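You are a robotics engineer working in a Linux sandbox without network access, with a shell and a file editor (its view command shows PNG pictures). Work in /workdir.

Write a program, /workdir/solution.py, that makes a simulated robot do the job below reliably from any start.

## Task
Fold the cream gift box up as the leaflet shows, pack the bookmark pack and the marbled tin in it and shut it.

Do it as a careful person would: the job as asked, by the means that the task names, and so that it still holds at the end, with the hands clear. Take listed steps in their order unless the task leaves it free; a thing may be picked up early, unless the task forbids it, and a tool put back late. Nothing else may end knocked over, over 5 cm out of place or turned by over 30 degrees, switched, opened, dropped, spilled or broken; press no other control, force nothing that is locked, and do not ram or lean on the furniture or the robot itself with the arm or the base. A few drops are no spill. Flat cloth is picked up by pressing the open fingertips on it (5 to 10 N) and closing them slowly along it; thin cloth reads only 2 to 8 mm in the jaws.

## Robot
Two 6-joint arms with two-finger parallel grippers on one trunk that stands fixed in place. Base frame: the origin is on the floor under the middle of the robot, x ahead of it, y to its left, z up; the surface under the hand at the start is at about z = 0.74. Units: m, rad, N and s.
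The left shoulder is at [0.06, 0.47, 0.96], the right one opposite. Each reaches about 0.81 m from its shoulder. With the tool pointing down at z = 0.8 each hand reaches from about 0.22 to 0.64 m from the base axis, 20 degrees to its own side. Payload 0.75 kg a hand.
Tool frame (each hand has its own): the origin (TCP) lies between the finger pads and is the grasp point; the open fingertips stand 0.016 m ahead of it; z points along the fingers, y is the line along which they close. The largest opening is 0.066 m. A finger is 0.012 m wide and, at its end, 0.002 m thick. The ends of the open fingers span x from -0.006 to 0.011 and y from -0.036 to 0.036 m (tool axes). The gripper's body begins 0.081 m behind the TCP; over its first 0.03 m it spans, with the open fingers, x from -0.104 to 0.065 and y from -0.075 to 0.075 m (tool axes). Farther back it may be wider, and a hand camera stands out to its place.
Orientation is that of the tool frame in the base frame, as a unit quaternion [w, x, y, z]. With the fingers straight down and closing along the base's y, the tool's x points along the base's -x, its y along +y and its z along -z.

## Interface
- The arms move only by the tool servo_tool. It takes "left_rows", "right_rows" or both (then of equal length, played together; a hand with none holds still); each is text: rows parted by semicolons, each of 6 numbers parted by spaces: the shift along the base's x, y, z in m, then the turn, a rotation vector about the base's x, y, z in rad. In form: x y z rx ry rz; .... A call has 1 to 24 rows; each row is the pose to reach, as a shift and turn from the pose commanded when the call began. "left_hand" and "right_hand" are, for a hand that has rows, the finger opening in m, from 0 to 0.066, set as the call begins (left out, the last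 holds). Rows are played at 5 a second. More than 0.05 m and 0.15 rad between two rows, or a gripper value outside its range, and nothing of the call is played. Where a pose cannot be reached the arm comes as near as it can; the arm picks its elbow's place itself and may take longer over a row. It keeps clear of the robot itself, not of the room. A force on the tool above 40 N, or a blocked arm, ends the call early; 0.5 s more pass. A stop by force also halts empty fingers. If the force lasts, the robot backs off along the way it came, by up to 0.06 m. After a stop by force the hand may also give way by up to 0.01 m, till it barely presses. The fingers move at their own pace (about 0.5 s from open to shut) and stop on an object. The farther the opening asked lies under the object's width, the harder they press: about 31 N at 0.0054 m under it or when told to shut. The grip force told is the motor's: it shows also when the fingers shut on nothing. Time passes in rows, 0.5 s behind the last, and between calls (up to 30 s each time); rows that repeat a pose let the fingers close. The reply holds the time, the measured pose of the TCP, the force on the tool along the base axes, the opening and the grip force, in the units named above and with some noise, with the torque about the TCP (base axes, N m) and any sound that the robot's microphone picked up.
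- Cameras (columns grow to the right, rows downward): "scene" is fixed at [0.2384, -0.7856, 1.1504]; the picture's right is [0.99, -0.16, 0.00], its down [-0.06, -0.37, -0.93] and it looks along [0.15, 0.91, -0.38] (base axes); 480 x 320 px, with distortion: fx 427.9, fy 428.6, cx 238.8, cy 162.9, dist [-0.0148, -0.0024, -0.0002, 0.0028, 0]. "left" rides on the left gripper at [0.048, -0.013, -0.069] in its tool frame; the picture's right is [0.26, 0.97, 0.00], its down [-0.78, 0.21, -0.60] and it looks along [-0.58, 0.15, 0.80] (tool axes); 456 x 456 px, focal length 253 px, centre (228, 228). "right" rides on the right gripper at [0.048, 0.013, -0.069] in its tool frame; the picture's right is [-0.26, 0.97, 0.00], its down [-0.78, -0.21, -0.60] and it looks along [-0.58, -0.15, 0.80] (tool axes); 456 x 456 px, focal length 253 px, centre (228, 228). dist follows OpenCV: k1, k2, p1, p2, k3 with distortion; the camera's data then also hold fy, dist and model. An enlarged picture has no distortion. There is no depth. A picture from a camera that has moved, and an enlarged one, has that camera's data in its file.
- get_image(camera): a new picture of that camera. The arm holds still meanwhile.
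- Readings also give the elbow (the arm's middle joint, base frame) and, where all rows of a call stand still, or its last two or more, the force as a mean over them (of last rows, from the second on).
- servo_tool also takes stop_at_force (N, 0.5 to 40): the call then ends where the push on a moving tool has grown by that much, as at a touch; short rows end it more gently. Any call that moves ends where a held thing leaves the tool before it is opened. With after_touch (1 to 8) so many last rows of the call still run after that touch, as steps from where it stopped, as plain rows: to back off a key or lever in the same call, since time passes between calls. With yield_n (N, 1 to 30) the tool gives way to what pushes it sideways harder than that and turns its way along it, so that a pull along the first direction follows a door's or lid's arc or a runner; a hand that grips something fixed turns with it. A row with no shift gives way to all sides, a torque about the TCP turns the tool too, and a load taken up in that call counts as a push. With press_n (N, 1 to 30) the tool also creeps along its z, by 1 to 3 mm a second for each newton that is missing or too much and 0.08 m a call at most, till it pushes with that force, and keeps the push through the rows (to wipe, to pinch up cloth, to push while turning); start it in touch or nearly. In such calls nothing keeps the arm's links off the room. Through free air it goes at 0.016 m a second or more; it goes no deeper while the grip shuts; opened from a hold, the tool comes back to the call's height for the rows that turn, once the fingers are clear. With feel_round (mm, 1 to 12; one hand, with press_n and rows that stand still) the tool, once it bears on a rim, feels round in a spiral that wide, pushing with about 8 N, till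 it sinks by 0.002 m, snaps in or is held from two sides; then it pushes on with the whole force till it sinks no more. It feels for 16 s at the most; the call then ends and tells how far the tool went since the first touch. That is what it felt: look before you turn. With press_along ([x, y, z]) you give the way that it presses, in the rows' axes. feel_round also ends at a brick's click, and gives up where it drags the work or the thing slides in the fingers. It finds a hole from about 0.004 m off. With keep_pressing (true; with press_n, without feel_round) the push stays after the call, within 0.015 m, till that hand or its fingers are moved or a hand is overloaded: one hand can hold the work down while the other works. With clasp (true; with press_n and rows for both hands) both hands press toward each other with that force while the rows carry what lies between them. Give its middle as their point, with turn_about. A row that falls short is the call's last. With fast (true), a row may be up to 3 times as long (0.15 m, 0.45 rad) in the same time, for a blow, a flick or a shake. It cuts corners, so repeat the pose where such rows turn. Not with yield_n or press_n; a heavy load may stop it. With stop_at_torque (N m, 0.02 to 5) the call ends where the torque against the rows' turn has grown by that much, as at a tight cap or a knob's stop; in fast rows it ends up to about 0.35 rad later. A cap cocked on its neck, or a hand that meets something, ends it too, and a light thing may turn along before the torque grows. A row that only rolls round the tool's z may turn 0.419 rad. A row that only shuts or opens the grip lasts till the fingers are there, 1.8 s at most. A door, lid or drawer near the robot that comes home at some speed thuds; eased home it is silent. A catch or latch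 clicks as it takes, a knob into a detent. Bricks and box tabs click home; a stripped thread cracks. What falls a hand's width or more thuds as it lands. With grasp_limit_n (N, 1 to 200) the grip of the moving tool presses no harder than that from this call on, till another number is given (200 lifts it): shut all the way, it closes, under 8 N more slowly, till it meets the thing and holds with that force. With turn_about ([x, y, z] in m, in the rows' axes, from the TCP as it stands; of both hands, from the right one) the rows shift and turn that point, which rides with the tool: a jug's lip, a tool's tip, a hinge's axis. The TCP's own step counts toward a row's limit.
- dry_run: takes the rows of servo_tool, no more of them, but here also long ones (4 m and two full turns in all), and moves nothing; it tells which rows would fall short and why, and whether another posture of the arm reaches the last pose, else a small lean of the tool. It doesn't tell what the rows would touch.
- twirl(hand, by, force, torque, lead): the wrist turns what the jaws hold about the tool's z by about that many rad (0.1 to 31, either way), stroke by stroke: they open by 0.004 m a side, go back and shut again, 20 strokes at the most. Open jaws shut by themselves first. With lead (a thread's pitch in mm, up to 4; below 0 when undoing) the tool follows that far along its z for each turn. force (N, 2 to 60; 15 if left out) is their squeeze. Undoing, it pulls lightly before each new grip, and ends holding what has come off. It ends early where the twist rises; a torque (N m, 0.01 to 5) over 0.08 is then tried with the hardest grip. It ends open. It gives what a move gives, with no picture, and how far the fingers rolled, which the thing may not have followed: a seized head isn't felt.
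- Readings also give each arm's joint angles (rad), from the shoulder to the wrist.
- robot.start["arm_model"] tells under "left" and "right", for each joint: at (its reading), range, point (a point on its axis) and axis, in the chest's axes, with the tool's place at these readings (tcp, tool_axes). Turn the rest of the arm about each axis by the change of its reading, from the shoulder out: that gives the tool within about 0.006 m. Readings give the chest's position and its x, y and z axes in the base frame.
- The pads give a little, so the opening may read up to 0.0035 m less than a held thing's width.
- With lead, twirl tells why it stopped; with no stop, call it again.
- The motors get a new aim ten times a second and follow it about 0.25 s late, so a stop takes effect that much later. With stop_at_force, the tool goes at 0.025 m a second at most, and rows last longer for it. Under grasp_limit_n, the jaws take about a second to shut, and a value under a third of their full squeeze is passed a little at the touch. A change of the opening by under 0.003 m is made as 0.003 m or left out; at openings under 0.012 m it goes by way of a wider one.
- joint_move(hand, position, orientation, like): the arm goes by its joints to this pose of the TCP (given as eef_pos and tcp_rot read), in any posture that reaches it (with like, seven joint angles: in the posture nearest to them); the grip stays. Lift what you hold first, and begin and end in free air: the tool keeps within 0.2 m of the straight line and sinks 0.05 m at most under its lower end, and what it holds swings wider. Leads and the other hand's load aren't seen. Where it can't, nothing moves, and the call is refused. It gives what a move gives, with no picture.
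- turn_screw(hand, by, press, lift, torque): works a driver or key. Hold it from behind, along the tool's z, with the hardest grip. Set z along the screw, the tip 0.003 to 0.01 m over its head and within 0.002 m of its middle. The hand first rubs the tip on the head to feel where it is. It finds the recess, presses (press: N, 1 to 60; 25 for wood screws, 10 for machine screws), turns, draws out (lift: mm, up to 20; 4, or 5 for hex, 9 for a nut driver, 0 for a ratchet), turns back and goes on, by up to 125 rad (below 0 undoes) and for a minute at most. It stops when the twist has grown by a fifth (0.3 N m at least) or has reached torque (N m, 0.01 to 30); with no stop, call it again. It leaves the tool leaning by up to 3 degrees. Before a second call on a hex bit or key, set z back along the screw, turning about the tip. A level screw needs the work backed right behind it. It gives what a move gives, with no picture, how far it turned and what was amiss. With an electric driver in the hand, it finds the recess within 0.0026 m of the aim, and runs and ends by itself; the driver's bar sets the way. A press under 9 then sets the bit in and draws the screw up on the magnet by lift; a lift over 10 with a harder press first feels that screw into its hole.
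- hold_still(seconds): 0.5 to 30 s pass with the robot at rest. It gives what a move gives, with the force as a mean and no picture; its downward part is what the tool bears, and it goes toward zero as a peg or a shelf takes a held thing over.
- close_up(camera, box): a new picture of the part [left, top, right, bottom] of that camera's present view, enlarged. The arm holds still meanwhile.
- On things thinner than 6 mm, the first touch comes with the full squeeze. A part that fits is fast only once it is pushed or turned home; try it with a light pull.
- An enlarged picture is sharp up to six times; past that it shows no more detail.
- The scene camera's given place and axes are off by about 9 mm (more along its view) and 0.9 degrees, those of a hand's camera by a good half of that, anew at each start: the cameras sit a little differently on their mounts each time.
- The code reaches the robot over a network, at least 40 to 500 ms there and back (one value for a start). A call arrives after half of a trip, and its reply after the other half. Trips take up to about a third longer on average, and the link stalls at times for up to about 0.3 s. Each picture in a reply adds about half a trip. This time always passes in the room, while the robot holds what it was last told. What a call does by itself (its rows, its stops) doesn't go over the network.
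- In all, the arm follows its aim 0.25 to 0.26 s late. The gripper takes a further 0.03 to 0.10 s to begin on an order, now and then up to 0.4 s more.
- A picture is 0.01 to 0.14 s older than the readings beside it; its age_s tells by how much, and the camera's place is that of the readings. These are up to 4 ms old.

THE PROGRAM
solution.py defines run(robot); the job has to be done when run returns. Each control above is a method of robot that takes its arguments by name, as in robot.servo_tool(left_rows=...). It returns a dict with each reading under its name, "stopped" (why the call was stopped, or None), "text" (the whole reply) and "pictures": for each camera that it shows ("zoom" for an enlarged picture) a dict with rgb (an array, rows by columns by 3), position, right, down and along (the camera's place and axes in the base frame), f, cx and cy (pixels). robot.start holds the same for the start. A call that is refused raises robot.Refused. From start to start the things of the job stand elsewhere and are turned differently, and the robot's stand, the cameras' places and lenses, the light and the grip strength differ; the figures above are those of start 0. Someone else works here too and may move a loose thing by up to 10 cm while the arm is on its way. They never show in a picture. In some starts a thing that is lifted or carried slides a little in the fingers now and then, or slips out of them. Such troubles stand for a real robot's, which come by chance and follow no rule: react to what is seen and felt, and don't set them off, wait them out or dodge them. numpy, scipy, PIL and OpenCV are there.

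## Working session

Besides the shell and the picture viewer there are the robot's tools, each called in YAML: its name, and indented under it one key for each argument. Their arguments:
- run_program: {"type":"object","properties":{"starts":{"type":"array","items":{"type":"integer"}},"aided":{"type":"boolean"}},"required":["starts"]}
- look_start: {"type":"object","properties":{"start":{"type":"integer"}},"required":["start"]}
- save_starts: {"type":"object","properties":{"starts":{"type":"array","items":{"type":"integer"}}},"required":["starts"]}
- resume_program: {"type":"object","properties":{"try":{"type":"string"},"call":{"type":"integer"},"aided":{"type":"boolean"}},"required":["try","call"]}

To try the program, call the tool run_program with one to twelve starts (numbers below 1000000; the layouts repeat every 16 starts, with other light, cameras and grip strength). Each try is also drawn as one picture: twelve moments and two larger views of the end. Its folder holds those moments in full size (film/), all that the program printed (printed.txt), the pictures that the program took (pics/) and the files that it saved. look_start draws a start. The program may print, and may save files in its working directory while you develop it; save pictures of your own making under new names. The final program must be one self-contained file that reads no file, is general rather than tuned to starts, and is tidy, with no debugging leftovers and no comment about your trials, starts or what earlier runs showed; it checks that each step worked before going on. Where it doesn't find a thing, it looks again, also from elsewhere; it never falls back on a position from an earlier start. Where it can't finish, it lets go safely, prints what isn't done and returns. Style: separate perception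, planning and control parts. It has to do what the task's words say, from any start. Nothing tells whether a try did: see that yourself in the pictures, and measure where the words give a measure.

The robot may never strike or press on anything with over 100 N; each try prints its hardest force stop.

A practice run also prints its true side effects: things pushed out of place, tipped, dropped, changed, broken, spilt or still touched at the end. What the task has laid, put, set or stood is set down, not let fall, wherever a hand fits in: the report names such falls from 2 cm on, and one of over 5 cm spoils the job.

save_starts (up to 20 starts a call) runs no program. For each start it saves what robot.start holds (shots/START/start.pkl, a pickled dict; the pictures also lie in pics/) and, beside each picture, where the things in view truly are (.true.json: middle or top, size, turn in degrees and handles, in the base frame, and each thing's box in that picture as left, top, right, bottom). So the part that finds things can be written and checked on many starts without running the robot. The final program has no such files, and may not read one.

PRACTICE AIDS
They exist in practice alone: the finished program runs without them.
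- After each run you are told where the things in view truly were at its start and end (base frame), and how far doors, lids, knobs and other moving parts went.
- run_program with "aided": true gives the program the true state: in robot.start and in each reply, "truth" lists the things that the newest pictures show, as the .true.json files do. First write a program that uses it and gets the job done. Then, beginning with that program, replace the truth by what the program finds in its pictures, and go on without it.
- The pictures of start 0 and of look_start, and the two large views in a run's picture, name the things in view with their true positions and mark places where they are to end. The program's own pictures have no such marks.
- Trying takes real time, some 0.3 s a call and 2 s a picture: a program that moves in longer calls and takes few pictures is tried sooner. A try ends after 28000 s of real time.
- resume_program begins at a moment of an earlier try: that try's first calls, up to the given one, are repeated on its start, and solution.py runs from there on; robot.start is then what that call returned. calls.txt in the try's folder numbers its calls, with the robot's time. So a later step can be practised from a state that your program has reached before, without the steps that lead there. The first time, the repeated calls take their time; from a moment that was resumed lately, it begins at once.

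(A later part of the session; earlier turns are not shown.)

```bash
cd /workdir; cat src/h_folding.py src/i_job.py
```

```text
class Folder(Worker):
    """Folds the box."""

    def fold_up(self, name):
        """Folds a panel up with one hand, in as many goes as it takes to stay up."""
        site = CLAW_SITES[name]
        self.bring(name)
        for _ in range(10):
            self.park('right')
            self.approach('left', claw_aim(site, 14, 0, WIDE, HOVER), creases=site.creases[:1])
            angle = max(0., sum(self.box[crease] for crease in site.creases))
            claw = next((claw for claw in site.claws if angle < claw.below), None)
            if claw is None:
                return
            if not self.bring(name):
                self._claw(site, claw, angle)
        raise Trouble('the %s does not stay up' % name)

    def _claw(self, site, claw, angle, press=17.):
        """One finger stands on the card. The other closes on the panel's edge, and the hand rolls."""
        reach, height = site.length * heading(angle)
        inset, upright = min(60 - reach, claw.inset), -2.5 * (angle <= 4)
        stance = lambda roll, opening, lift=0., force=0.: claw_aim(site, inset, roll, opening, lift, force)
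        trace = lambda aims, opening=None, **settings: self.trace('left', aims, opening, **settings)
        self.box.expect_between(site.creases[0], angle - 4, 104 if claw.pinch else angle + 40)
        for name, crease in self.box.creases.items():
            if crease.parent in site.creases:
                self.box.expect(name, self.box[name] - 7 * bool(claw.pinch), 2.4 + 3 * bool(claw.pinch))
        trace([stance(upright, WIDE, height + 20)])
        trace([stance(upright, WIDE, *stage) for stage in ((10, 0), (6, 0), (0, 0), (0, press / 2), (0, press))], step=20)
        trace([stance(upright, inset + reach, 0, press)], claw.closing, squeeze=12, hold=3)
        standing = self.arms['left'].opening - reach
        rolls = np.linspace(upright, claw.roll, 1 + int(np.ceil((claw.roll - upright) / 8.2)))[1:]
        trace([stance(roll, claw_opening(site.length, height, standing, roll), 0, press) for roll in rolls])
        if claw.pinch:
            trace([stance(claw.roll, max(7, claw.closing), 0, press)], claw.closing, squeeze=22, hold=4 + 5 * claw.pinch)
            if claw.closing < 14:
                trace([stance(claw.roll - 2, 17, 0, 5)], 17)
            trace([stance(claw.roll - 8, 27, 0, 4)], 27, squeeze=FULL_SQUEEZE)
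            trace([stance(28, 38, 0, 3), stance(18, 38, 2), stance(10, 38, 8)], 38)
            trace([stance(8, 50, 10), stance(0, 50, site.length + 15)], 50)
        else:
            narrow = self.arms['left'].opening
            wide = np.clip(narrow + 16, 50, WIDE)
            trace([stance(.7 * claw.roll, (narrow + wide) / 2, 1, 3), stance(.5 * claw.roll, wide, 4),
                   stance(.4 * claw.roll, wide, 8), stance(0, wide, .8 * site.length + 20)], wide, squeeze=FULL_SQUEEZE)

    def turn_ears(self, names, hold, peak, enough):
        """Turns ears in, as far as `peak`, till they rest at `enough`. The other hand holds the box."""
        holding = False
        self.park(hold.hand)
        for name in names:
            ear = EARS[name]
            for go in range(4):
                self.approach(ear.hand, ear_aim(ear, self.box[name], HOVER + 5), 40, creases=[name])
                if self.box[name] >= enough - 8 * go:
                    break
                if go == 3:
                    raise Trouble('the %s does not stay in' % name)
                if not holding:
                    self.hold_down(hold)
                    holding = True
                self._turn_ear(name, peak)
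        if holding:
            self.let_go(hold.hand)
            self.park(hold.hand)

    def _turn_ear(self, name, peak, force=1.4):
        ear, start, side = EARS[name], self.box[name], self.box.creases[name].parent
        outward, rest = 30 / np.tan(self.box[side] * DEG), springback(peak) + 6
        trace = lambda aims, opening=None, **settings: self.trace(ear.hand, aims, opening, **settings)
        self.box.expect_between(name, start - 4, rest + 12)
        self.box.unsettle([side], 4)
        trace([ear_aim(ear, start, height, outward + 2) for height in (HOVER + 5, 30)], 30)
        trace([ear_aim(ear, start, 30, outward / 2)], 4, squeeze=25, hold=2)
        trace([ear_aim(ear, angle, 30, outward / 2 * max(0, 1 - angle / 40), force)
               for angle in np.linspace(start, peak - 15, int((peak - start) / 8))[1:]], lead=.8)
        trace([ear_aim(ear, angle, force=force) for angle in (peak - 7, peak)], lead=.8, hold=10)
        trace([ear_aim(ear, rest + (peak - rest) * part, force=force * part) for part in np.linspace(1, 0, 10)[1:]])
        trace([ear_aim(ear, rest, height, outward / 2) for height in (30, 30, HOVER + 5)], 25, squeeze=FULL_SQUEEZE)

    def roll_front(self):
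        """Pushes the front wall up, and folds the inner wall over the ears and down inside."""
        box = self.box
        trace = lambda aims, opening=None, **settings: self.trace('right', aims, opening, **settings)
        self.park('left')
        self.approach('right', midline_aim((-150, HOVER + 10), -30), creases=['front'])
        front, rim, inner = (max(0, box[crease]) for crease in FRONT_CREASES)
        folding = lambda poses: [fold_aim(pose, front, rim, inner) for pose in poses]
        under = lambda angle: strip_contact(angle, rim + angle / 3, inner + angle / 4)
        start = np.maximum(under(front), [-999, 3])
        opening = min(20, (start[1] - 3) / sind(40)) if front < 20 else 44
        first = midline_aim(start, -40, opening / 2) if front < 20 else folding(FOLD_UP)[0]
        self.travel('right', first.raised(35).shifted([0, -18, 0]).at(box.spot), opening)
        self.hold_down(HOLD_BASE_FROM_BEHIND)
        lifting = [midline_aim(under(angle), -40, opening / 2, 2 * heading(20)) for angle in np.arange(front + 4, 22, 4)]
        trace([first.raised(0).shifted([0, -12, 0]), first] + lifting, step=12)
        trace(folding(FOLD_UP), 44, step=16, lead=.8)
        for stage in FOLD_OVER:
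            trace(folding(stage), step=12, lead=.8)
        self.trace('left', [pressing(HOLD_BASE_FROM_BEHIND).raised(6).shifted([0, *shift]) for shift in ((0, 0), (37, 55), (95, 62))])
        self.trace('left', [pressing(HOLD_BACK_WALL).raised(height) for height in (40, 12)], HOLD_BACK_WALL.opening)
        self.press_on(HOLD_BACK_WALL)
        for pose in FOLD_DOWN:
            trace(folding([pose]), pose.opening, step=8, turn_step=5.7, lead=.8)

    def pinch_tabs_home(self):
        """Pinches the inner wall to the front wall. Rocking the hand outward lifts the tabs over the
        floor of the box, and rocking it inward sets them in their slots, where they click."""
        arm, clicks = self.arms['right'], self.motion.clicks + TABS
        trace = lambda aims, opening=None, **settings: self.trace('right', aims, opening, lead=0, **settings)
        pinch = lambda height, lean, force=0.: midline_aim((-58.5, height), lean, 4.75, (0, -force))
        height = 17
        trace([pinch(height, 3, 3)], 0, step=5, hold=5)
        for lean in (6, 9, 12, 14, 14):
            trace([pinch(height, -lean, 2)], squeeze=FULL_SQUEEZE, turn_step=3.4, hold=2)
            trace([pinch(height, 0, 4)], turn_step=3.4, hold=2)
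            if arm.opening < 10.3:
                height -= 4
                trace([pinch(height, 0, 4)], 0, squeeze=10, hold=2)
                trace([pinch(height, 0, force) for force in (9, 14, 18)], hold=3)
            if self.motion.clicks >= clicks or height < 8:
                break
        trace([pinch(arm.pose.tip[2] - TABLE, 0)], hold=1)
        trace([pinch(arm.pose.tip[2] - TABLE, 0)], 24, squeeze=FULL_SQUEEZE, hold=3)
        self.let_go('right')
        self.let_go('left')
        if self.motion.clicks < clicks and self.is_locked():
            self.press(PRESS_RIM, 22)
        return self.motion.clicks >= clicks

    def is_locked(self):
        """Looks whether the front wall stands, or how far it has sprung back."""
        for name in FRONT_EARS:
            self.box.expect(name, 86, 2.4)
        self.box.unsettle(('near side', 'far side') + BACK_EARS, 4)
        self.park('left')
        self.inspect('right', self.box, (0, -70, 25), ['front'], [dict(zip(FRONT_CREASES, state)) for state in FRONT_STATES])
        return self.box['front'] > 80

    def press(self, hold, force):
        self.hold_down(hold, force / 2)
        self.trace(hold.hand, [pressing(hold, force)], hold=5)
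        self.let_go(hold.hand)

    def raise_back(self):
        """Lifts the lid by a wing till the back wall stands, so that its crease sets."""
        box = self.box
        trace = lambda aims, opening=None, **settings: self.trace('left', aims, opening, **settings)
        self.approach('left', wing_aim(box['back'], box['lid']).raised(55), 40)
        back, lid = box['back'], box['lid']
        self.hold_down(HOLD_BASE_FROM_FRONT)
        box.expect_between('back', back - 4, 55)
        box.expect_between('lid', lid - 6, lid + 16)
        trace([wing_aim(back, lid).raised(height) for height in (40, 0)], 30, step=15)
        trace([wing_aim(back, lid)], 0, squeeze=12, hold=5)
        trace([wing_aim(angle, lid + angle / 5, 1) for angle in np.linspace(back, 40, 7)[1:]], lead=.8)
        trace([wing_aim(angle, lid + 8, 1) for angle in np.linspace(40, 80, 7)[1:]], lead=.8, hold=10)
        trace([wing_aim(42 + 38 * part, lid + 2 + 6 * part, part) for part in np.linspace(1, 0, 7)[1:]], lead=0)
        trace([wing_aim(42, lid + 2).raised(height) for height in (0, 0, 50)], 20, squeeze=FULL_SQUEEZE, lead=0)
        self.let_go('right')

    def shut_lid(self):
        """The left hand swings the lid over while the right one holds the box and then tucks the flap in."""
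        box = self.box
        left = lambda aims, **settings: self.trace('left', aims, lead=.8, **settings)
        right = lambda aims, **settings: self.trace('right', aims, **settings)
        self.approach('right', pressing(HOLD_RIM_LOW).raised(45), creases=['back'])
        back, lid, flap = (box[crease] for crease in LID_CREASES)
        upright = max(22, lid)
        self.travel('left', lid_aim(back, lid, 85, 42, gap=25).at(box.spot), 64)
        self.hold_down(HOLD_RIM_LOW, 13)
        left([lid_aim(back, lid, 85, 42, gap=5)]
             + [lid_aim(back + (82 - back) * part, lid + (upright - lid) * part, 85 + 3 * part, 42, 1.2 * part)
                for part in np.linspace(0, 1, 8)])
        left([lid_aim(82 + 8 * min(1, 3 * part), max(upright, 22 + 28 * part), 88 - 36 * part, 42 - 7 * part, 1.5 + 1.5 * part)
              for part in np.linspace(0, 1, 8)[1:]])
        left([lid_aim(90, angle, along, 35, 3) for angle, along in ((54, 53), (58, 55), (62, 56))])
        right([midline_aim((-55, height), -50) for height in (52, 57)], hold=1)
        right([midline_aim((-100, 62), -50), midline_aim((-110, 120), -45), flap_aim(90, 62, flap, 16)])
        tucking = lambda lid, angle: flap_aim(90, lid, angle, force=(angle - flap) / 14)
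        right([tucking(60, angle) for angle in np.linspace(flap, 77, 4)], lead=.8)
        for stage in TUCK_IN:
            self.motion.move({'left': [lid_aim(90, angle, 55, 35, 3.5).at(box.spot) for angle, _ in stage],
                              'right': [tucking(*angles).at(box.spot) for angles in stage]}, lead=.8)
        left([lid_aim(90, angle, 55, 35, 3.5) for angle in (79, 82)])
        right([midline_aim(point, -40) for point in ((-75, 62), (-110, 80))])
        left([lid_aim(90, angle, 55, 35, 5) for angle in (85, 88, 91)])
        self.trace('left', [lid_aim(90, 90, 55, 35).shifted(shift) for shift in ((0, 0, 10), (0, 20, 40), (0, 40, 90))])

    def lid_gap(self):
        """Looks by how many degrees the lid stands open."""
        self.park('left')
        for crease, angle in zip(LID_CREASES, LID_STATES[2]):
            self.box.expect(crease, angle, 5)
        self.inspect('right', self.box, (0, 0, 45), ['back', 'lid'], [dict(zip(LID_CREASES, state)) for state in LID_STATES])
        return 180 - self.box['back'] - self.box['lid']


class Packer(Folder):
    """Puts the items into the box."""

    def find(self, item):
        """Looks where an item was last seen, and then all over the table."""
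        try:
            self.inspect('right', item)
        except Trouble:
            if not self.watch.search_item(item, self.scan('right', SEARCH_PLACES)):
                raise Trouble('the %s is not to be found' % item.name)
        item.level = CARD * is_in_box(item, self.box)

    def clear_away(self, item):
        goal = parking_spot(item, self.watch.ground, self.watch.others(item))
        self.slide(item, lambda: item_stroke(item, goal, self.watch.ground),
                   lambda: np.linalg.norm(goal[:2] - item.spot[:2]) < 25)

    def is_packed(self, item):
        self.find(item)
        if item.level and not self.watch.look('right', self.box, (NEAR, MOVED)):
            self.inspect('right', self.box)
        return is_packed(item, self.box, self.watch.items)

    def pack(self, item):
        """Takes an item from where it lies and sets it down in its part of the box."""
        place = room_for(item, self.box, self.watch.items).mean(0)
        plan = lambda: packing_moves(item, self.box, place, self.watch.ground, self.watch.others(item))
        if plan() is None and not item.level:
            self.clear_away(item)
        take, put, yaw = plan() or (None,) * 3
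        if take is None:
            raise Trouble('the %s cannot be taken where it lies' % item.name)
        self.approach('right', take.raised(HOVER), thing=item)
        self.trace('right', [take.raised(height) for height in (45, 25)], thing=item, lead=.8)
        self.trace('right', [take], thing=item, step=12, lead=0)
        self.trace('right', [take], 0, item, squeeze=16, hold=6, lead=0)
        try:
            self._carry(item, take.at(item.spot), put.at(self.box.spot))
            self._look_past(item, put)
            self._set_down(put, self.box)
        except Trouble:
            if self._holds(item):
                self._carry(item, self.arms['right'].goal, take.at(item.spot))
                self._set_down(take, item)
            else:
                item.values[:2] = self.arms['right'].pose.tip[:2]
            raise
        item.values[:], item.level = [*to_world(self.box.spot, [*place, 0])[0, :2], wrapped(self.box.spot[2] + yaw)], CARD

    def _holds(self, item):
        return abs(self.arms['right'].opening - item.width) < 6

    def _carry(self, item, start, end):
        """Takes the item in the hand from the aim `start` to just over the aim `end`."""
        start, end = (goal.raised(TABLE + CLEARANCE - goal.tip[2]) for goal in (start, end))
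        for path in ([start], swing('right', start, end, .14)):
            if self._holds(item):
                self.motion.move({'right': path}, step=45, carrying=True)
        if not self._holds(item):
            raise Trouble('the %s is not in the hand' % item.name)

    def _look_past(self, item, put):
        """Looks how the box lies under the item in the hand."""
        for height in (0, 70):
            if height:
                self.trace('right', [put.raised(CLEARANCE + height)], carrying=True)
            if self.watch.look('right', self.box, (NEAR, MOVED), item):
                return
        raise Trouble('the box does not show')

    def _set_down(self, goal, thing):
        """Lowers the item in the hand to an aim in the frame of `thing`, and lets it go."""
        trace = lambda aims, opening=None, **settings: self.trace('right', aims, opening, thing, **settings)
        trace([goal.raised(height) for height in (CLEARANCE - goal.tip[2], 35)], lead=.8, carrying=True)
        trace([goal.raised(12), goal.raised(-1)], step=12, lead=0, carrying=True)
        trace([goal, goal, goal.raised(HOVER + 10)], self.arms['right'].opening + 12, squeeze=FULL_SQUEEZE, lead=0)


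# ======================================================================================
# The job
# ======================================================================================

class Job(Packer):
    """The steps of the job. Each begins by looking, so that it can be taken again."""

    def steps(self):
        return [('find the things', self.survey),
                ('make room', self.make_room),
                ('lay the blank ready', self.lay_ready),
                ('fold the sides up', self.fold_sides),
                ('crease the inner wall', self.crease_strip),
                ('turn the back ears in', self.turn_back_ears),
                ('turn the front ears in', self.turn_front_ears),
                ('lock the front wall', self.lock_front),
                ('fold the wings and the flap up', self.fold_lid),
                ('raise the back wall', self.fold_back),
                *(('pack the ' + item.name, functools.partial(self.pack_item, item)) for item in self.watch.items),
                ('shut the box', self.shut)]

    def survey(self):
        watch = self.watch
        watch.search_blank()
        watch.calibration.spots.append(self.box.spot)
        for hand in HANDS:
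            if self.calibrate(hand, 5) < 2:
                raise Trouble('the blank does not show')
            watch.survey += self.scan(hand)
        for item in watch.items:
            if not watch.search_item(item, watch.survey[-8:]):
                self.find(item)
        watch.map_table()

    def make_room(self):
        for item in sorted(self.watch.items, key=lambda item: item.spot[1]):
            if is_in_the_way(item):
                self.clear_away(item)

    def lay_ready(self):
        self.bring('near side')
        self.watch.calibration.spots.append(self.box.spot)
        for hand in HANDS[::-1]:
            self.calibrate(hand, 3)

    def fold_sides(self):
        for name in ('near side', 'far side'):
            self.fold_up(name)

    def crease_strip(self):
        self.fold_up('strip')

    def turn_back_ears(self):
        self.bring('back ears')
        self.turn_ears(BACK_EARS, HOLD_FRONT_WALL, 166, 70)

    def turn_front_ears(self):
        self.bring('front ears')
        self.turn_ears(FRONT_EARS, HOLD_BACK_WALL, 153, 78)

    def lock_front(self):
        if self.is_locked():
            return self.press(PRESS_RIM, 22)
        self.bring('front')
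        self.roll_front()
        if not (self.pinch_tabs_home() and self.is_locked()):
            raise Trouble('the tabs have not clicked home')

    def fold_lid(self):
        for name in ('near wing', 'far wing', 'flap'):
            self.fold_up(name)

    def fold_back(self):
        self.bring('back')
        self.turn_ears(BACK_EARS, HOLD_RIM, 166, 87)
        self.raise_back()
        self.inspect('left', self.box, (0, 80, 25), ['back'])

    def pack_item(self, item):
        self.bring('pack')
        self.park('left')
        if not self.is_packed(item):
            self.pack(item)
            if not self.is_packed(item):
                raise Trouble('the %s does not lie right' % item.name)

    def shut(self):
        if self.lid_gap() > 30:
            self.bring('shut')
            self.shut_lid()
        else:
            self.press(PRESS_LID, 10)
        if self.lid_gap() > 6:
            raise Trouble('the lid does not stay shut')

    def recover(self):
        """Gets both hands clear of the work."""
        for hand in HANDS:
            self.motion.back_out(hand, self.floor)
        for hand in HANDS:
            self.motion.unflip(hand)
            self.park(hand)

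    def take(self, step, tries=4):
        """Tells whether the step was done."""
        for attempt in range(tries):
            try:
                if attempt:
                    self.recover()
                step()
                return True
            except Trouble as trouble:
                print('Trouble:', trouble)
        return False


def run(robot):
    job = Job(robot)
    steps = job.steps()
    while steps and job.take(steps[0][1]):
        steps.pop(0)
    job.take(job.recover)
    print('Not done: ' + ', '.join(name for name, _ in steps) if steps else 'The box is folded, packed and shut.')
```

```bash
cd /workdir; cat src/d_planning.py
```

```text
# ======================================================================================
# Planning: the hands' gestures, in the box's frame
# ======================================================================================

# One go at folding up a panel that stands at less than `below`: how far the hand rolls, how far
# from the crease its standing finger may be, how far it closes, and for how many seconds it then
# pinches the panel far over so that the fold sets.
Claw = namedtuple('Claw', 'below roll inset closing pinch')
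SIDE_CLAWS = (Claw(8, 32, 24, 0, 0), Claw(25, 42, 24, 0, 0), Claw(50, 46, 24, 0, 0), Claw(81, 46, 36, 18.3, 4))
WING_CLAWS = (Claw(12, 38, 24, 0, 0), Claw(88, 46, 33, 0, 4))
FLAP_CLAWS = (Claw(12, 38, 24, 0, 0), Claw(42, 46, 24, 35, 0))
STRIP_CLAWS = (Claw(3.5, 32, 24, 0, 0),)

Site = namedtuple('Site', 'creases point outward length claws')
CLAW_SITES = {'far side': Site(('far side',), (HALF_WIDTH, 15), (1, 0), 47.2, SIDE_CLAWS),
              'near side': Site(('near side',), (-HALF_WIDTH, 0), (-1, 0), 47.2, SIDE_CLAWS),
              'strip': Site(('rim', 'inner'), (0, -117), (0, -1), 47.3, STRIP_CLAWS),
              'near wing': Site(('near wing',), (-WING_CREASE, 185), (-1, 0), 39, WING_CLAWS),
              'far wing': Site(('far wing',), (WING_CREASE, 185), (1, 0), 39, WING_CLAWS),
              'flap': Site(('flap',), (0, 236.5), (0, 1), FLAP, FLAP_CLAWS)}

Ear = namedtuple('Ear', 'hand x y closing lean')
EARS = {'near back ear': Ear('left', -1, 1, -1, (0, 0)), 'far back ear': Ear('left', 1, 1, -1, (0, 15)),
        'near front ear': Ear('right', -1, -1, 1, (0, 0)), 'far front ear': Ear('right', 1, -1, 1, (-8, -20))}

# Where and how one hand holds the box down while the other works.
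Hold = namedtuple('Hold', 'hand point turn opening')
HOLD_FRONT_WALL = Hold('right', (0, -104, 5), hand_turn((-1, 0), (0, -42)), 60)
HOLD_BACK_WALL = Hold('left', (0, 106, 5), hand_turn((1, 0), (0, 40)), 60)
HOLD_BASE_FROM_BEHIND = Hold('left', (0, 5, 5), hand_turn((1, 0), (0, 38)), 30)
HOLD_BASE_FROM_FRONT = Hold('right', (0, 4, 5), hand_turn((1, 0), (0, -30)), 60)
HOLD_RIM = Hold('right', (0, -58, 52), hand_turn((-1, 0), (0, -35)), 60)
HOLD_RIM_LOW = Hold('right', (0, -56, 49), hand_turn((0, 1), (0, -50)), 0)
PRESS_RIM = Hold('right', (0, -62, 51), hand_turn((-1, 0), (0, -10)), 60)
PRESS_LID = Hold('left', (0, -25, 51), hand_turn((1, 0), (0, 20)), 60)


def pressing(hold, force=0.):
    return aim(hold.point, hold.turn, push=-force * UP)


def dragging(hold, spots, force, friction=.5):
    """Aims that press on a thing and overcome its friction on the table, from the second spot on."""
    ways = unit(np.diff(to_world(spots, hold.point)[:, 0], axis=0))
    return [aim(to_world(spot, hold.point)[0], frame_of(spot)[0] @ hold.turn, push=force * (friction * way - UP))
            for spot, way in zip(spots[1:], ways)]


def springback(peak):
    """The angle at which a crease comes to rest after it was folded to `peak`."""
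    return max(0., .56 * (peak - 12))


def claw_aim(site, inset, roll, opening, height=0., press=0.):
    """One finger stands on the card, `inset` from the crease. The other lies beyond the free
    edge, and lifts it as the hand rolls."""
    outward = np.array(site.outward)
    point = [*(site.point - inset * outward), height + 2.5 + 2 * sind(max(roll, 0))]
    return aim(point, hand_turn(abs(outward), -roll * outward), -outward.sum() * opening / 2, -press * UP)


def claw_opening(length, height, standing, roll):
    """The opening at which a rolled claw holds a panel whose edge began at `height`."""
    return standing * cosd(roll) + np.sqrt(max(length ** 2 - (height + standing * sind(roll)) ** 2, 0))


def ear_aim(ear, angle, height=30., outward=0., force=0.):
    """The fingers stand astride an ear that is turned in by `angle`."""
    along = np.array([-ear.x * sind(angle), ear.y * cosd(angle)])
    ahead = np.array([-ear.x * cosd(max(angle, 0)), -ear.y * sind(max(angle, 0))])
    point = np.array([ear.x * (HALF_WIDTH + outward), ear.y * EAR_CREASE]) + 42 * along
    return aim([*point, height], hand_turn(ear.closing * ahead, along * (along @ ear.lean)),
               push=[*(force * ahead), 0])


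def strip_point(front, rim, inner, along, off=CARD / 2):
    """(y, z) of a point of the inner wall, `along` from its crease and `off` toward its outside."""
    total = front + rim + inner
    return np.array([-HALF_DEPTH, CARD / 2]) + (WALL * heading(180 - front) + RIM * heading(180 - front - rim)
                                                + along * heading(180 - total) + off * heading(270 - total))


def strip_contact(front, rim, inner, along=32, off=3.4):
    """(y, z) of the fingertip that pushes the front wall up: at first with its flank under the
    inner wall's edge, later with its tip on that wall."""
    if front + rim + inner < 70:
        return strip_point(front, rim, inner, INNER) - 12 * heading(110) - 3 * heading(20)
    return strip_point(front, rim, inner, along, off)


FRONT_CREASES = ('front', 'rim', 'inner')
TABS, LOCKED = 2, (89.5, 80, 98)
# How the three creases come to rest, the farther they were folded.
FRONT_STATES = ((0, 8, 0), (15, 12, 2), (30, 15, 3), (45, 18, 5), (48, 30, 15), (50, 42, 30), (50, 53, 54), LOCKED)

# The way of the leading finger as it raises the front wall, folds the inner wall over the rim,
# and takes it down inside.
Fold = namedtuple('Fold', 'front rim inner along off lean opening push')
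FOLD_UP = [Fold(front, 14 + front / 15, 10, 32, 3.4, 40, 44, (1.5, 0)) for front in range(28, 69, 8)]
FOLD_OVER = ([Fold(78, 19, 10, 32, 3.4, 40, 44, (1.5, 0)), Fold(88, 20, 10, 32, 3.4, 40, 44, (1.5, 0))],
             [Fold(88, 30, 14, 32, 3.4, 34, 44, (1.5, -1)), Fold(88, 42, 14, 32, 3.4, 31.6, 44, (1.5, -1))],
             [Fold(86, 56, 17, 32, 3, 27, 44, (1, -3)), Fold(84, 70, 20, 33, 2.5, 22, 44, (0, -4))])
FOLD_DOWN = (Fold(85, 82, 22, 33, 2, 12, 44, (0, -4)), Fold(86, 90, 30, 33, 1.4, 0, 39, (0, -4)),
             Fold(89, 92, 58, 33, 1.4, -3, 27, (0, -3)))


def fold_aim(pose, front, rim, inner):
    """The aim for a pose, where the creases already rest at the given angles."""
    pose = pose._replace(front=max(front, pose.front))
    if rim + inner > pose.rim + pose.inner:
        pose = pose._replace(rim=rim, inner=inner, lean=min(pose.lean, np.interp(rim + inner, (30, 90), (40, 22))))
    return midline_aim(strip_contact(*pose[:5]), -pose.lean, pose.opening / 2, pose.push)


def lid_point(back, lid, along, off=0.):
    """(y, z) of a point of the lid, `along` from its crease and `off` toward its inside."""
    return (np.array([HALF_DEPTH, CARD / 2]) + WALL * heading(back) + along * heading(back + lid)
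            + off * heading(back + lid + 90))


def midline_aim(point, lean, finger=0., push=(0, 0)):
    """An aim on the box's midline, given as (y, z), with the fingers closing along y."""
    return aim([0, *point], hand_turn((0, 1), (0, lean)), finger, [0, *push])


def wing_aim(back, lid, force=0.):
    """The fingers pinch the near wing, to lift the lid and the back wall by it."""
    turn = hand_turn((1, 0), (0, .6 * min(0, 62 - back - lid)))
    return aim([-WING_CREASE, *lid_point(back, lid, 92, 22)], turn, push=[0, *(force * heading(back + lid + 100))])


def lid_aim(back, lid, along, lean, force=0., gap=0.):
    """The leading finger pushes the lid from behind: at first with its flank on the lid's far
    edge, later with its tip. The other finger trails, to back up the back wall."""
    slope = max(back + lid, 110 - lean)
    point = (lid_point(back, lid, LID + CARD / 2, -CARD / 2) - (LID + CARD / 2 - along) * heading(slope)
             + 2 * heading(slope - 90) + [gap, 0])
    return midline_aim(point, lean, -32, force * heading(back + lid + 90))


LID_CREASES = ('back', 'lid', 'flap')
# How these creases come to rest: before the lid was swung over, sprung open again, ajar, and shut.
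LID_STATES = ((36, 0, 48), (42, 22, 50), (48, 45, 55), (75, 65, 70), (88, 78, 92), (88, 91, 90))

# The angles of the lid and of its flap while the flap is tucked in behind the front wall.
TUCK_IN = ([(62, 87), (64, 97), (66, 102)], [(68, 103), (70, 104), (72, 104)], [(74, 102), (76, 100)])


def flap_aim(back, lid, flap, off=3.4, force=0.):
    """The shut fingertips push the flap toward the box."""
    slope = back + lid + flap
    point = lid_point(back, lid, LID) + 27 * heading(slope) + off * heading(slope - 90)
    return midline_aim(point, -40, push=force * heading(slope + 90))


# ======================================================================================
# Planning: where the box has to lie, and how things get there
# ======================================================================================

LOWEST_JOINTS = np.array([-2.5, -.3, .35, -2.85, .2, -2.9])
HIGHEST_JOINTS = np.array([2.5, 1.15, 2.9, 2.85, 2.1, 2.9])
BODY_FRONT, BODY_TOP = 168., 875.
REACH_OF_STANDING = TABLE + 300
SLIGHT_TURN = 4.


def excess(amount):
    return np.maximum(amount, 0)


def strain(hand, aims, spots, ground=None, margin=0.):
    """By about how many mm the aims, given in the frame of each spot, are out of reach or
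    too near the robot's body or anything that stands."""
    axes, origin = frame_of(np.atleast_2d(spots))
    total = np.zeros(len(origin))
    for goal in aims:
        tcp, turn = axes @ goal.tcp + origin, axes @ goal.turn
        joints = joints_for(hand, tcp, turn)
        beyond = np.maximum(joints - HIGHEST_JOINTS, LOWEST_JOINTS - joints)
        balls, radii = tcp[:, None] + HAND_BALLS[:, :3] @ np.swapaxes(turn, 1, 2), HAND_BALLS[:, 3]
        inside = np.minimum(BODY_FRONT - balls[..., 0], BODY_TOP - balls[..., 2]) + radii
        if ground:
            low = balls[..., 2] < REACH_OF_STANDING
            inside = np.maximum(inside, np.where(low, radii - ground.clearance(balls), -99))
        total += excess(200 * beyond.max(1) + margin) + excess(inside.max(1) + margin)
    return total


class Station:
    """What a piece of work asks of the box's spot: reach for the hands, and table under them."""

    SPOTS = grid(range(340, 521, 10), range(-80, 241, 10), range(-20, 21, 5))

    def __init__(self, usual, aims, presses):
        self.usual, self.aims, self.presses = np.array(usual), aims, np.array(presses, float)

    def strain(self, spots, box, ground, margin=0.):
        spots = np.atleast_2d(spots)
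        total = sum(strain(hand, [goal for name, goal in self.aims if name == hand], spots, ground, margin)
                    for hand in HANDS)
        total += excess(margin + 8 - ground.support(to_world(spots, self.presses))).max(1)
        return total + excess(margin + 5 - ground.clearance(to_world(spots, box.corners()))).max(1)

    def suits(self, box, ground, margin=0.):
        near = abs(wrapped(box.spot[2])) < 25 and np.linalg.norm(box.spot[:2] - self.usual) < 150
        return near and self.strain(box.spot, box, ground, margin)[0] < 1

    def costs(self, box, ground):
        return 5 * self.strain(self.SPOTS, box, ground, 10) + 20 * self.strain(self.SPOTS, box, ground)


def best_spot(stations, box, ground):
    """A spot that suits the first of the stations, and as many of the next ones as can be."""
    spots, first = Station.SPOTS, stations[0]
    costs = first.costs(box, ground) + np.linalg.norm(spots[:, :2] - first.usual, axis=1) + 3 * abs(spots[:, 2])
    costs += 20 * (abs(wrapped(spots[:, 2] - box.spot[2])) > SLIGHT_TURN)
    later = np.zeros(len(spots))
    for station in stations[1:]:
        later = np.maximum(later, np.minimum(station.costs(box, ground), 80))
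        costs += later
    return spots[costs.argmin()]


def claw_station(usual, name):
    site = CLAW_SITES[name]
    stances = (14, -2.5, WIDE), (24, 25, 50), (site.claws[-1].inset, site.claws[-1].roll, 25)
    return Station(usual, [('left', claw_aim(site, *stance)) for stance in stances], [claw_aim(site, 14, 0, 0).tip])


def held_station(usual, hold, hand, aims):
    return Station(usual, [(hold.hand, pressing(hold))] + [(hand, goal) for goal in aims],
                   [np.add(hold.point, [side, 0, 0]) for side in (-30, 30)])


def ear_station(hold, names):
    aims = [ear_aim(EARS[name], angle) for name in names for angle in range(0, 161, 40)]
    return held_station((390, 10), hold, EARS[names[0]].hand, aims)


BACK_EARS, FRONT_EARS = ('near back ear', 'far back ear'), ('near front ear', 'far front ear')
STATIONS = {
    'near side': claw_station((395, 120), 'near side'),
    'far side': claw_station((405, 120), 'far side'),
    'strip': claw_station((390, 120), 'strip'),
    'back ears': ear_station(HOLD_FRONT_WALL, BACK_EARS),
    'front ears': ear_station(HOLD_BACK_WALL, FRONT_EARS),
    'front': held_station((390, 40), HOLD_BASE_FROM_BEHIND, 'right',
                          [midline_aim((-175, 5), -40), midline_aim((-63, 17), 5), pressing(PRESS_RIM)]),
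    'near wing': claw_station((400, 20), 'near wing'),
    'far wing': claw_station((400, 20), 'far wing'),
    'flap': claw_station((400, 20), 'flap'),
    'back': held_station((400, 20), HOLD_BASE_FROM_FRONT, 'left', [wing_aim(0, 0), wing_aim(80, 8)]),
    'pack': Station((390, 0), [('right', aim((x, 0, 8), hand_turn((0, 1), (-lean, 0))))
                               for x, lean in ((-28, 0), (54, 20))], [(-50, 0, 0), (50, 0, 0)]),
    'shut': held_station((400, 20), HOLD_RIM_LOW, 'left', [lid_aim(34, 0, 85, 42, gap=25), lid_aim(90, 90, 55, 35)])}


def route(start, shift, turn, pivot):
    """Spots along which a thing's point `pivot` shifts, and the thing turns about it."""
    parts = np.linspace(0, 1, 2 + int(max(np.linalg.norm(shift) / 15, abs(turn) / 3.5)))
    yaws = start[2] + turn * parts
    path = to_world(start, pivot)[0, :2] + np.outer(parts, shift)
    return np.c_[path - (about(2, yaws * DEG) @ pivot)[:, :2], yaws]


def crowding(box, spots, ground, others):
    """By how much the box lacks room at the spots, all told."""
    points = to_world(spots, box.corners())
    room = np.minimum(ground.clearance(points), points[..., 0] - BODY_FRONT + 30)
    for other in others:
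        room = np.minimum(room, np.linalg.norm(points[..., :2] - other.spot[:2], axis=2) - other.radius)
    return excess(15 - np.minimum(room.min(1), ground.support(to_world(spots, BLANK_MIDDLE))[:, 0] - 90)).sum()


def turning_place(box, turn, ground, others):
    """Where the middle of the blank has room to turn between the two hands, and which way round."""
    middle = to_world(box.spot, BLANK_MIDDLE)[0, :2]

    def cost(option):
        place, way = option
        spots = route(box.spot + np.r_[place - middle, 0], np.zeros(2), way, BLANK_MIDDLE)[::2]
        return crowding(box, spots, ground, others) + .5 * np.linalg.norm(place - [380, 30]) + .3 * abs(way)

    return min(itertools.product(grid(range(340, 481, 20), range(-30, 171, 20)), (turn, turn - 360 * np.sign(turn))), key=cost)


def stroke_worth(hold, spots, ground):
    """How many of the spots a hand can follow as it presses on a thing, and how easily."""
    strains = strain(hold.hand, [pressing(hold)], spots, ground)
    tips = np.add(hold.point, np.outer([-.5, .5], hold.opening * hold.turn[:, 1]))
    strains += excess(10 - ground.support(to_world(spots, tips)).min(1))
    axes, origin = frame_of(spots)
    joints = joints_for(hold.hand, axes @ pressing(hold).tcp + origin, axes @ hold.turn)
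    strains[1:] += abs(np.diff(joints, axis=0)).max(1) > 1
    count = np.argmax(np.r_[strains, 1] > 0)
    return count, .5 * hold.turn[2, 2] ** 2 - joints[:max(count, 1), 1].max() - .1 * abs(joints[0, 5])


def one_handed_stroke(holds, spots, ground):
    """The hold that takes a thing farthest along the spots, and how far."""
    best = max(holds, key=lambda hold: stroke_worth(hold, spots, ground))
    return [best], stroke_worth(best, spots, ground)[0]


def two_handed_stroke(holds, spots, ground):
    """A hold for each hand, well apart so that they can turn the thing, and how far they take it."""
    rated = sorted(((stroke_worth(hold, spots, ground), hold) for hold in holds), key=lambda pair: pair[0])
    best_at = {(hold.hand, *hold.point[:2]): (worth, hold) for worth, hold in rated}
    options = [((0, 0), [])]
    for (left_worth, left), (right_worth, right) in itertools.product(best_at.values(), repeat=2):
        balls = [HAND_BALLS[:, :3] @ hold.turn.T + pressing(hold).tcp for hold in (left, right)]
        gaps = np.linalg.norm(balls[0][:, None] - balls[1], axis=2) - HAND_BALLS[:, 3] - HAND_BALLS[:, 3:]
        if (left.hand, right.hand) == HANDS and gaps.min() > 45:
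            apart = (to_world(spots, left.point) - to_world(spots, right.point))[:, 0]
            count = min(left_worth[0], right_worth[0], np.argmax(np.r_[apart[:, 1], 0] < 90))
            options.append(((count, left_worth[1] + right_worth[1] + np.linalg.norm(apart[0]) / 400), [left, right]))
    (count, _), pair = max(options, key=lambda option: option[0])
    return pair, count


def drag_holds(hands, points, opening, leans):
    return [Hold(hand, np.add(point, 3 * abs(sind(lean)) * UP), hand_turn(heading(way), lean * heading(way + 90)), opening)
            for hand, point, way, lean in itertools.product(hands, points, range(0, 360, 45), leans)]


def turning_holds(box):
    """The ways for two hands to press on the box, as far as it is folded."""
    if max(box.values[3:]) < 5:
        points = mirrored((60, -140), (115, -90), (115, 90), (60, 210)) + [(0, -30), (0, 140)]
        return drag_holds(HANDS, [(x, y, 3) for x, y in points], 16, (-35, -18, 0, 18))
    holds = [HOLD_FRONT_WALL] if box['front'] < 5 else [HOLD_BASE_FROM_FRONT]
    return holds + [Hold('left', (0, y, 3.5), hand_turn((1, 0), (0, lean)), 40)
                    for y in (150, 190) for lean in (0, 15) if box['back'] < 5]


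def shifting_holds(box):
    """The ways for one hand to press on the box: near its middle, else it would swing round."""
    if max(box.values[3:]) < 5:
        return drag_holds(HANDS, [(0, 50, 3)], 60, (-35, -18, 0, 18))
    return drag_holds(HANDS, [(0, 15, 3)], 44, (-12, 0, 12))


def box_stroke(box, goal, ground, others):
    """The holds and the spots for sliding the box toward `goal`. It turns under two hands only."""
    middle, end = (to_world(spot, BLANK_MIDDLE)[0, :2] for spot in (box.spot, goal))
    turn = wrapped(goal[2] - box.spot[2])
    if abs(turn) > SLIGHT_TURN:
        for place in (end, (end + middle) / 2, middle):
            spots = route(box.spot, place - middle, turn, BLANK_MIDDLE)
            holds, count = two_handed_stroke(turning_holds(box), spots, ground)
            if count == len(spots) and (abs(turn) < 20 or not crowding(box, spots[1:], ground, others)):
                return holds, spots[1:]
        place, turn = turning_place(box, turn, ground, others)
        if np.linalg.norm(place - middle) > 30:
            end = place
        else:
            spots = route(box.spot, place - middle, turn, BLANK_MIDDLE)
            holds, count = two_handed_stroke(turning_holds(box), spots, ground)
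            if count > 1:
                return holds, spots[1:count]
    spots = route(box.spot, end - middle, 0, BLANK_MIDDLE)
    holds, count = one_handed_stroke(shifting_holds(box), spots, ground)
    return holds, spots[1:count]


def item_stroke(item, goal, ground):
    spots = route(item.spot, goal[:2] - item.spot[:2], wrapped(goal[2] - item.spot[2]), np.zeros(3))
    holds, count = one_handed_stroke(drag_holds(['right'], [(0, 0, item.height + 1)], 24, (-20, 0, 20)), spots, ground)
    return holds, spots[1:count]


def is_in_the_way(item):
    """Whether an item lies where the blank or the hands need the room."""
    x, y, _ = to_world(item.spot, item.corners()).T
    return np.any((y > -188) & (y < 420) & (x < 600))


def is_in_box(item, box):
    return np.all(abs(to_local(box.spot, to_world(item.spot, [0, 0, 0])[0])[:2]) < [HALF_WIDTH, HALF_DEPTH])


def outline_in(box, item):
    return to_local(box.spot, to_world(item.spot, item.corners()))[:, :2]


def room_for(item, box, items):
    """The corners of the part of the box that an item may take. The first leaves room for the second."""
    first, second = items
    low, high = INSIDE.copy()
    if item is first:
        high[0] -= second.width + 5
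    else:
        low[0] = outline_in(box, first)[:, 0].max()
    return np.array([low, high])


def is_packed(item, box, items):
    low, high = room_for(item, box, items)
    outline = outline_in(box, item)
    return np.all(outline > low - 1) and np.all(outline < high + 1)


def parking_spot(item, ground, things):
    """A free spot for an item, to the right of the work and within easy reach."""
    spots = grid(range(300, 521, 15), range(-380, -244, 15), [0.])
    spots[:, 2] = item.spot[2] if item.is_round else min((-90, 90, -270, 270), key=lambda yaw: abs(yaw - item.spot[2]))
    paths = np.linspace(item.spot, spots, 12)
    room = np.minimum(ground.support(spots) - item.length / 2 - 10, ground.clearance(spots) - 100)
    for other in things:
        outline = to_world(other.spot, other.corners())[:, :2]
        gaps = np.linalg.norm(paths[..., None, :2] - outline, axis=3).min(2) - item.length / 2
        room = np.minimum(room, np.minimum(gaps[-1] - 45, gaps[3:].min(0)))
    return spots[np.argmin(10 * excess(-room) + np.linalg.norm(spots[:, :2] - [400, -290], axis=1))]


def packing_moves(item, box, place, ground, things):
    """The aim at which the right hand takes an item, in the item's frame; the one at which it sets
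    it down at `place`, in the box's frame; and the item's yaw there. None if it cannot be taken."""
    outlines = np.vstack([thing.edge_points() for thing in things])
    options = []
    for way, closing, lean in itertools.product(range(0, 360, 20 if item.is_round else 180), (90, 270), range(-25, 26, 5)):
        grip = lambda point, angle: aim(point, hand_turn(heading(angle), lean * heading(angle + 90)))
        height = 4 + 5 * abs(sind(lean))
        take, put = grip((0, 0, height + item.level), way), grip((*place, height + CARD), closing)
        fingers = to_world(item.spot, np.outer([-38, 38], [*heading(way), 0]))
        tightness = excess(12 - np.linalg.norm(outlines[:, None, :2] - fingers[:, :2], axis=2).min())
        cost = tightness + strain('right', [take], item.spot, ground, 4)[0] + strain('right', [put], box.spot, ground, 4)[0]
        rolls = [joints_for('right', goal.tcp, goal.turn)[5] for goal in (take.at(item.spot), put.at(box.spot))]
        options.append((cost + .05 * abs(lean) + .3 * abs(rolls[0] - rolls[1]), cost, take, put, closing - way))
    _, cost, take, put, yaw = min(options, key=lambda option: option[0])
    return (take, put, yaw) if cost < 6 else None


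SEARCH_PLACES = ((300, 220), (520, 220), (420, 380), (420, 20))
SLANTS = np.array([row for row in grid(range(0, 61, 12), range(0, 360, 30), range(0, 360, 30)) if row[0] or not row[1]])
SIGHTS = np.array([hand_turn(heading(roll), slant * heading(way)) for slant, way, roll in SLANTS])
CAMERA_PLACE = np.array([48., 0., -69.])  # in the tool frame


def viewpoints(hand, target, distances, count, floor, ground, other_arm, near=None):
    """Aims from which a hand's camera sees `target`, above its fingers in the picture: first a
    steep one close to the aim `near`, then ones that differ most."""
    sights, slants = np.tile(SIGHTS, (len(distances), 1, 1)), np.tile(SLANTS[:, 0], len(distances))
    ranges = np.repeat(distances, len(SIGHTS))
    eyes, turns = target - ranges[:, None] * sights[..., 2], sights @ about(1, 20 * DEG)
    tcps = eyes - turns @ CAMERA_PLACE
    joints = joints_for(hand, tcps, turns)
    balls, radii = tcps[:, None] + HAND_BALLS[:, :3] @ np.swapaxes(turns, 1, 2), HAND_BALLS[:, 3]
    x, y, z = np.moveaxis(balls, -1, 0)
    side = np.sign(SHOULDER[hand][1])
    aside = ground.clearance(balls) - 15 if ground else np.minimum(600 - x, max(330, side * target[1] + 120) - side * y)
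    centres, sizes = other_arm
    apart = np.min(np.linalg.norm(balls[:, :, None] - centres, axis=3) - sizes, 2)
    room = np.min([z - floor, np.maximum(x - BODY_FRONT, z - BODY_TOP) - 20, aside, apart - 45, side * y + 190], 0) - radii
    usable = (room.min(1) > 0) & np.all((joints > LOWEST_JOINTS + [0, 0, .4, .9, .25, .3])
                                        & (joints < HIGHEST_JOINTS - [0, .05, 0, .9, .05, .3]), 1)
    if not usable.any():
        raise Trouble('the %s hand has no view of the work' % hand)
    along = np.clip(np.einsum('nkd,nd->nk', centres - eyes[:, None], sights[..., 2]), 0, ranges[:, None])
    beside = np.linalg.norm(eyes[:, None] + along[..., None] * sights[:, None, :, 2] - centres, axis=2) - sizes
    costs = slants + .1 * abs(ranges - distances[0]) + excess(50 - beside.min(1)) + 1e6 * ~usable
    weights = [3, 2, 2, 1.2, 1.5, .6]
    usual = joints * [1, 1, 1, 1, 1, 0] if near is None else joints_for(hand, near.tcp, near.turn)
    chosen = [np.argmin(costs + 15 * np.linalg.norm((joints - usual) * weights, axis=1))]
    gaps = np.where(costs < costs.min() + 45, np.inf, -1)
    while len(chosen) < count:
        gaps = np.minimum(gaps, np.linalg.norm((joints - joints[chosen[-1]]) * weights, axis=1))
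        chosen.append(gaps.argmax())
    return [aim_of_tool(tcps[k], turns[k]) for k in chosen[:1] + sorted(chosen[1:], key=lambda k: joints[k, 5])]


def parked(hand):
    return aim((330, 270 * np.sign(SHOULDER[hand][1]), TABLE + 200), hand_turn((0, 1)))
```

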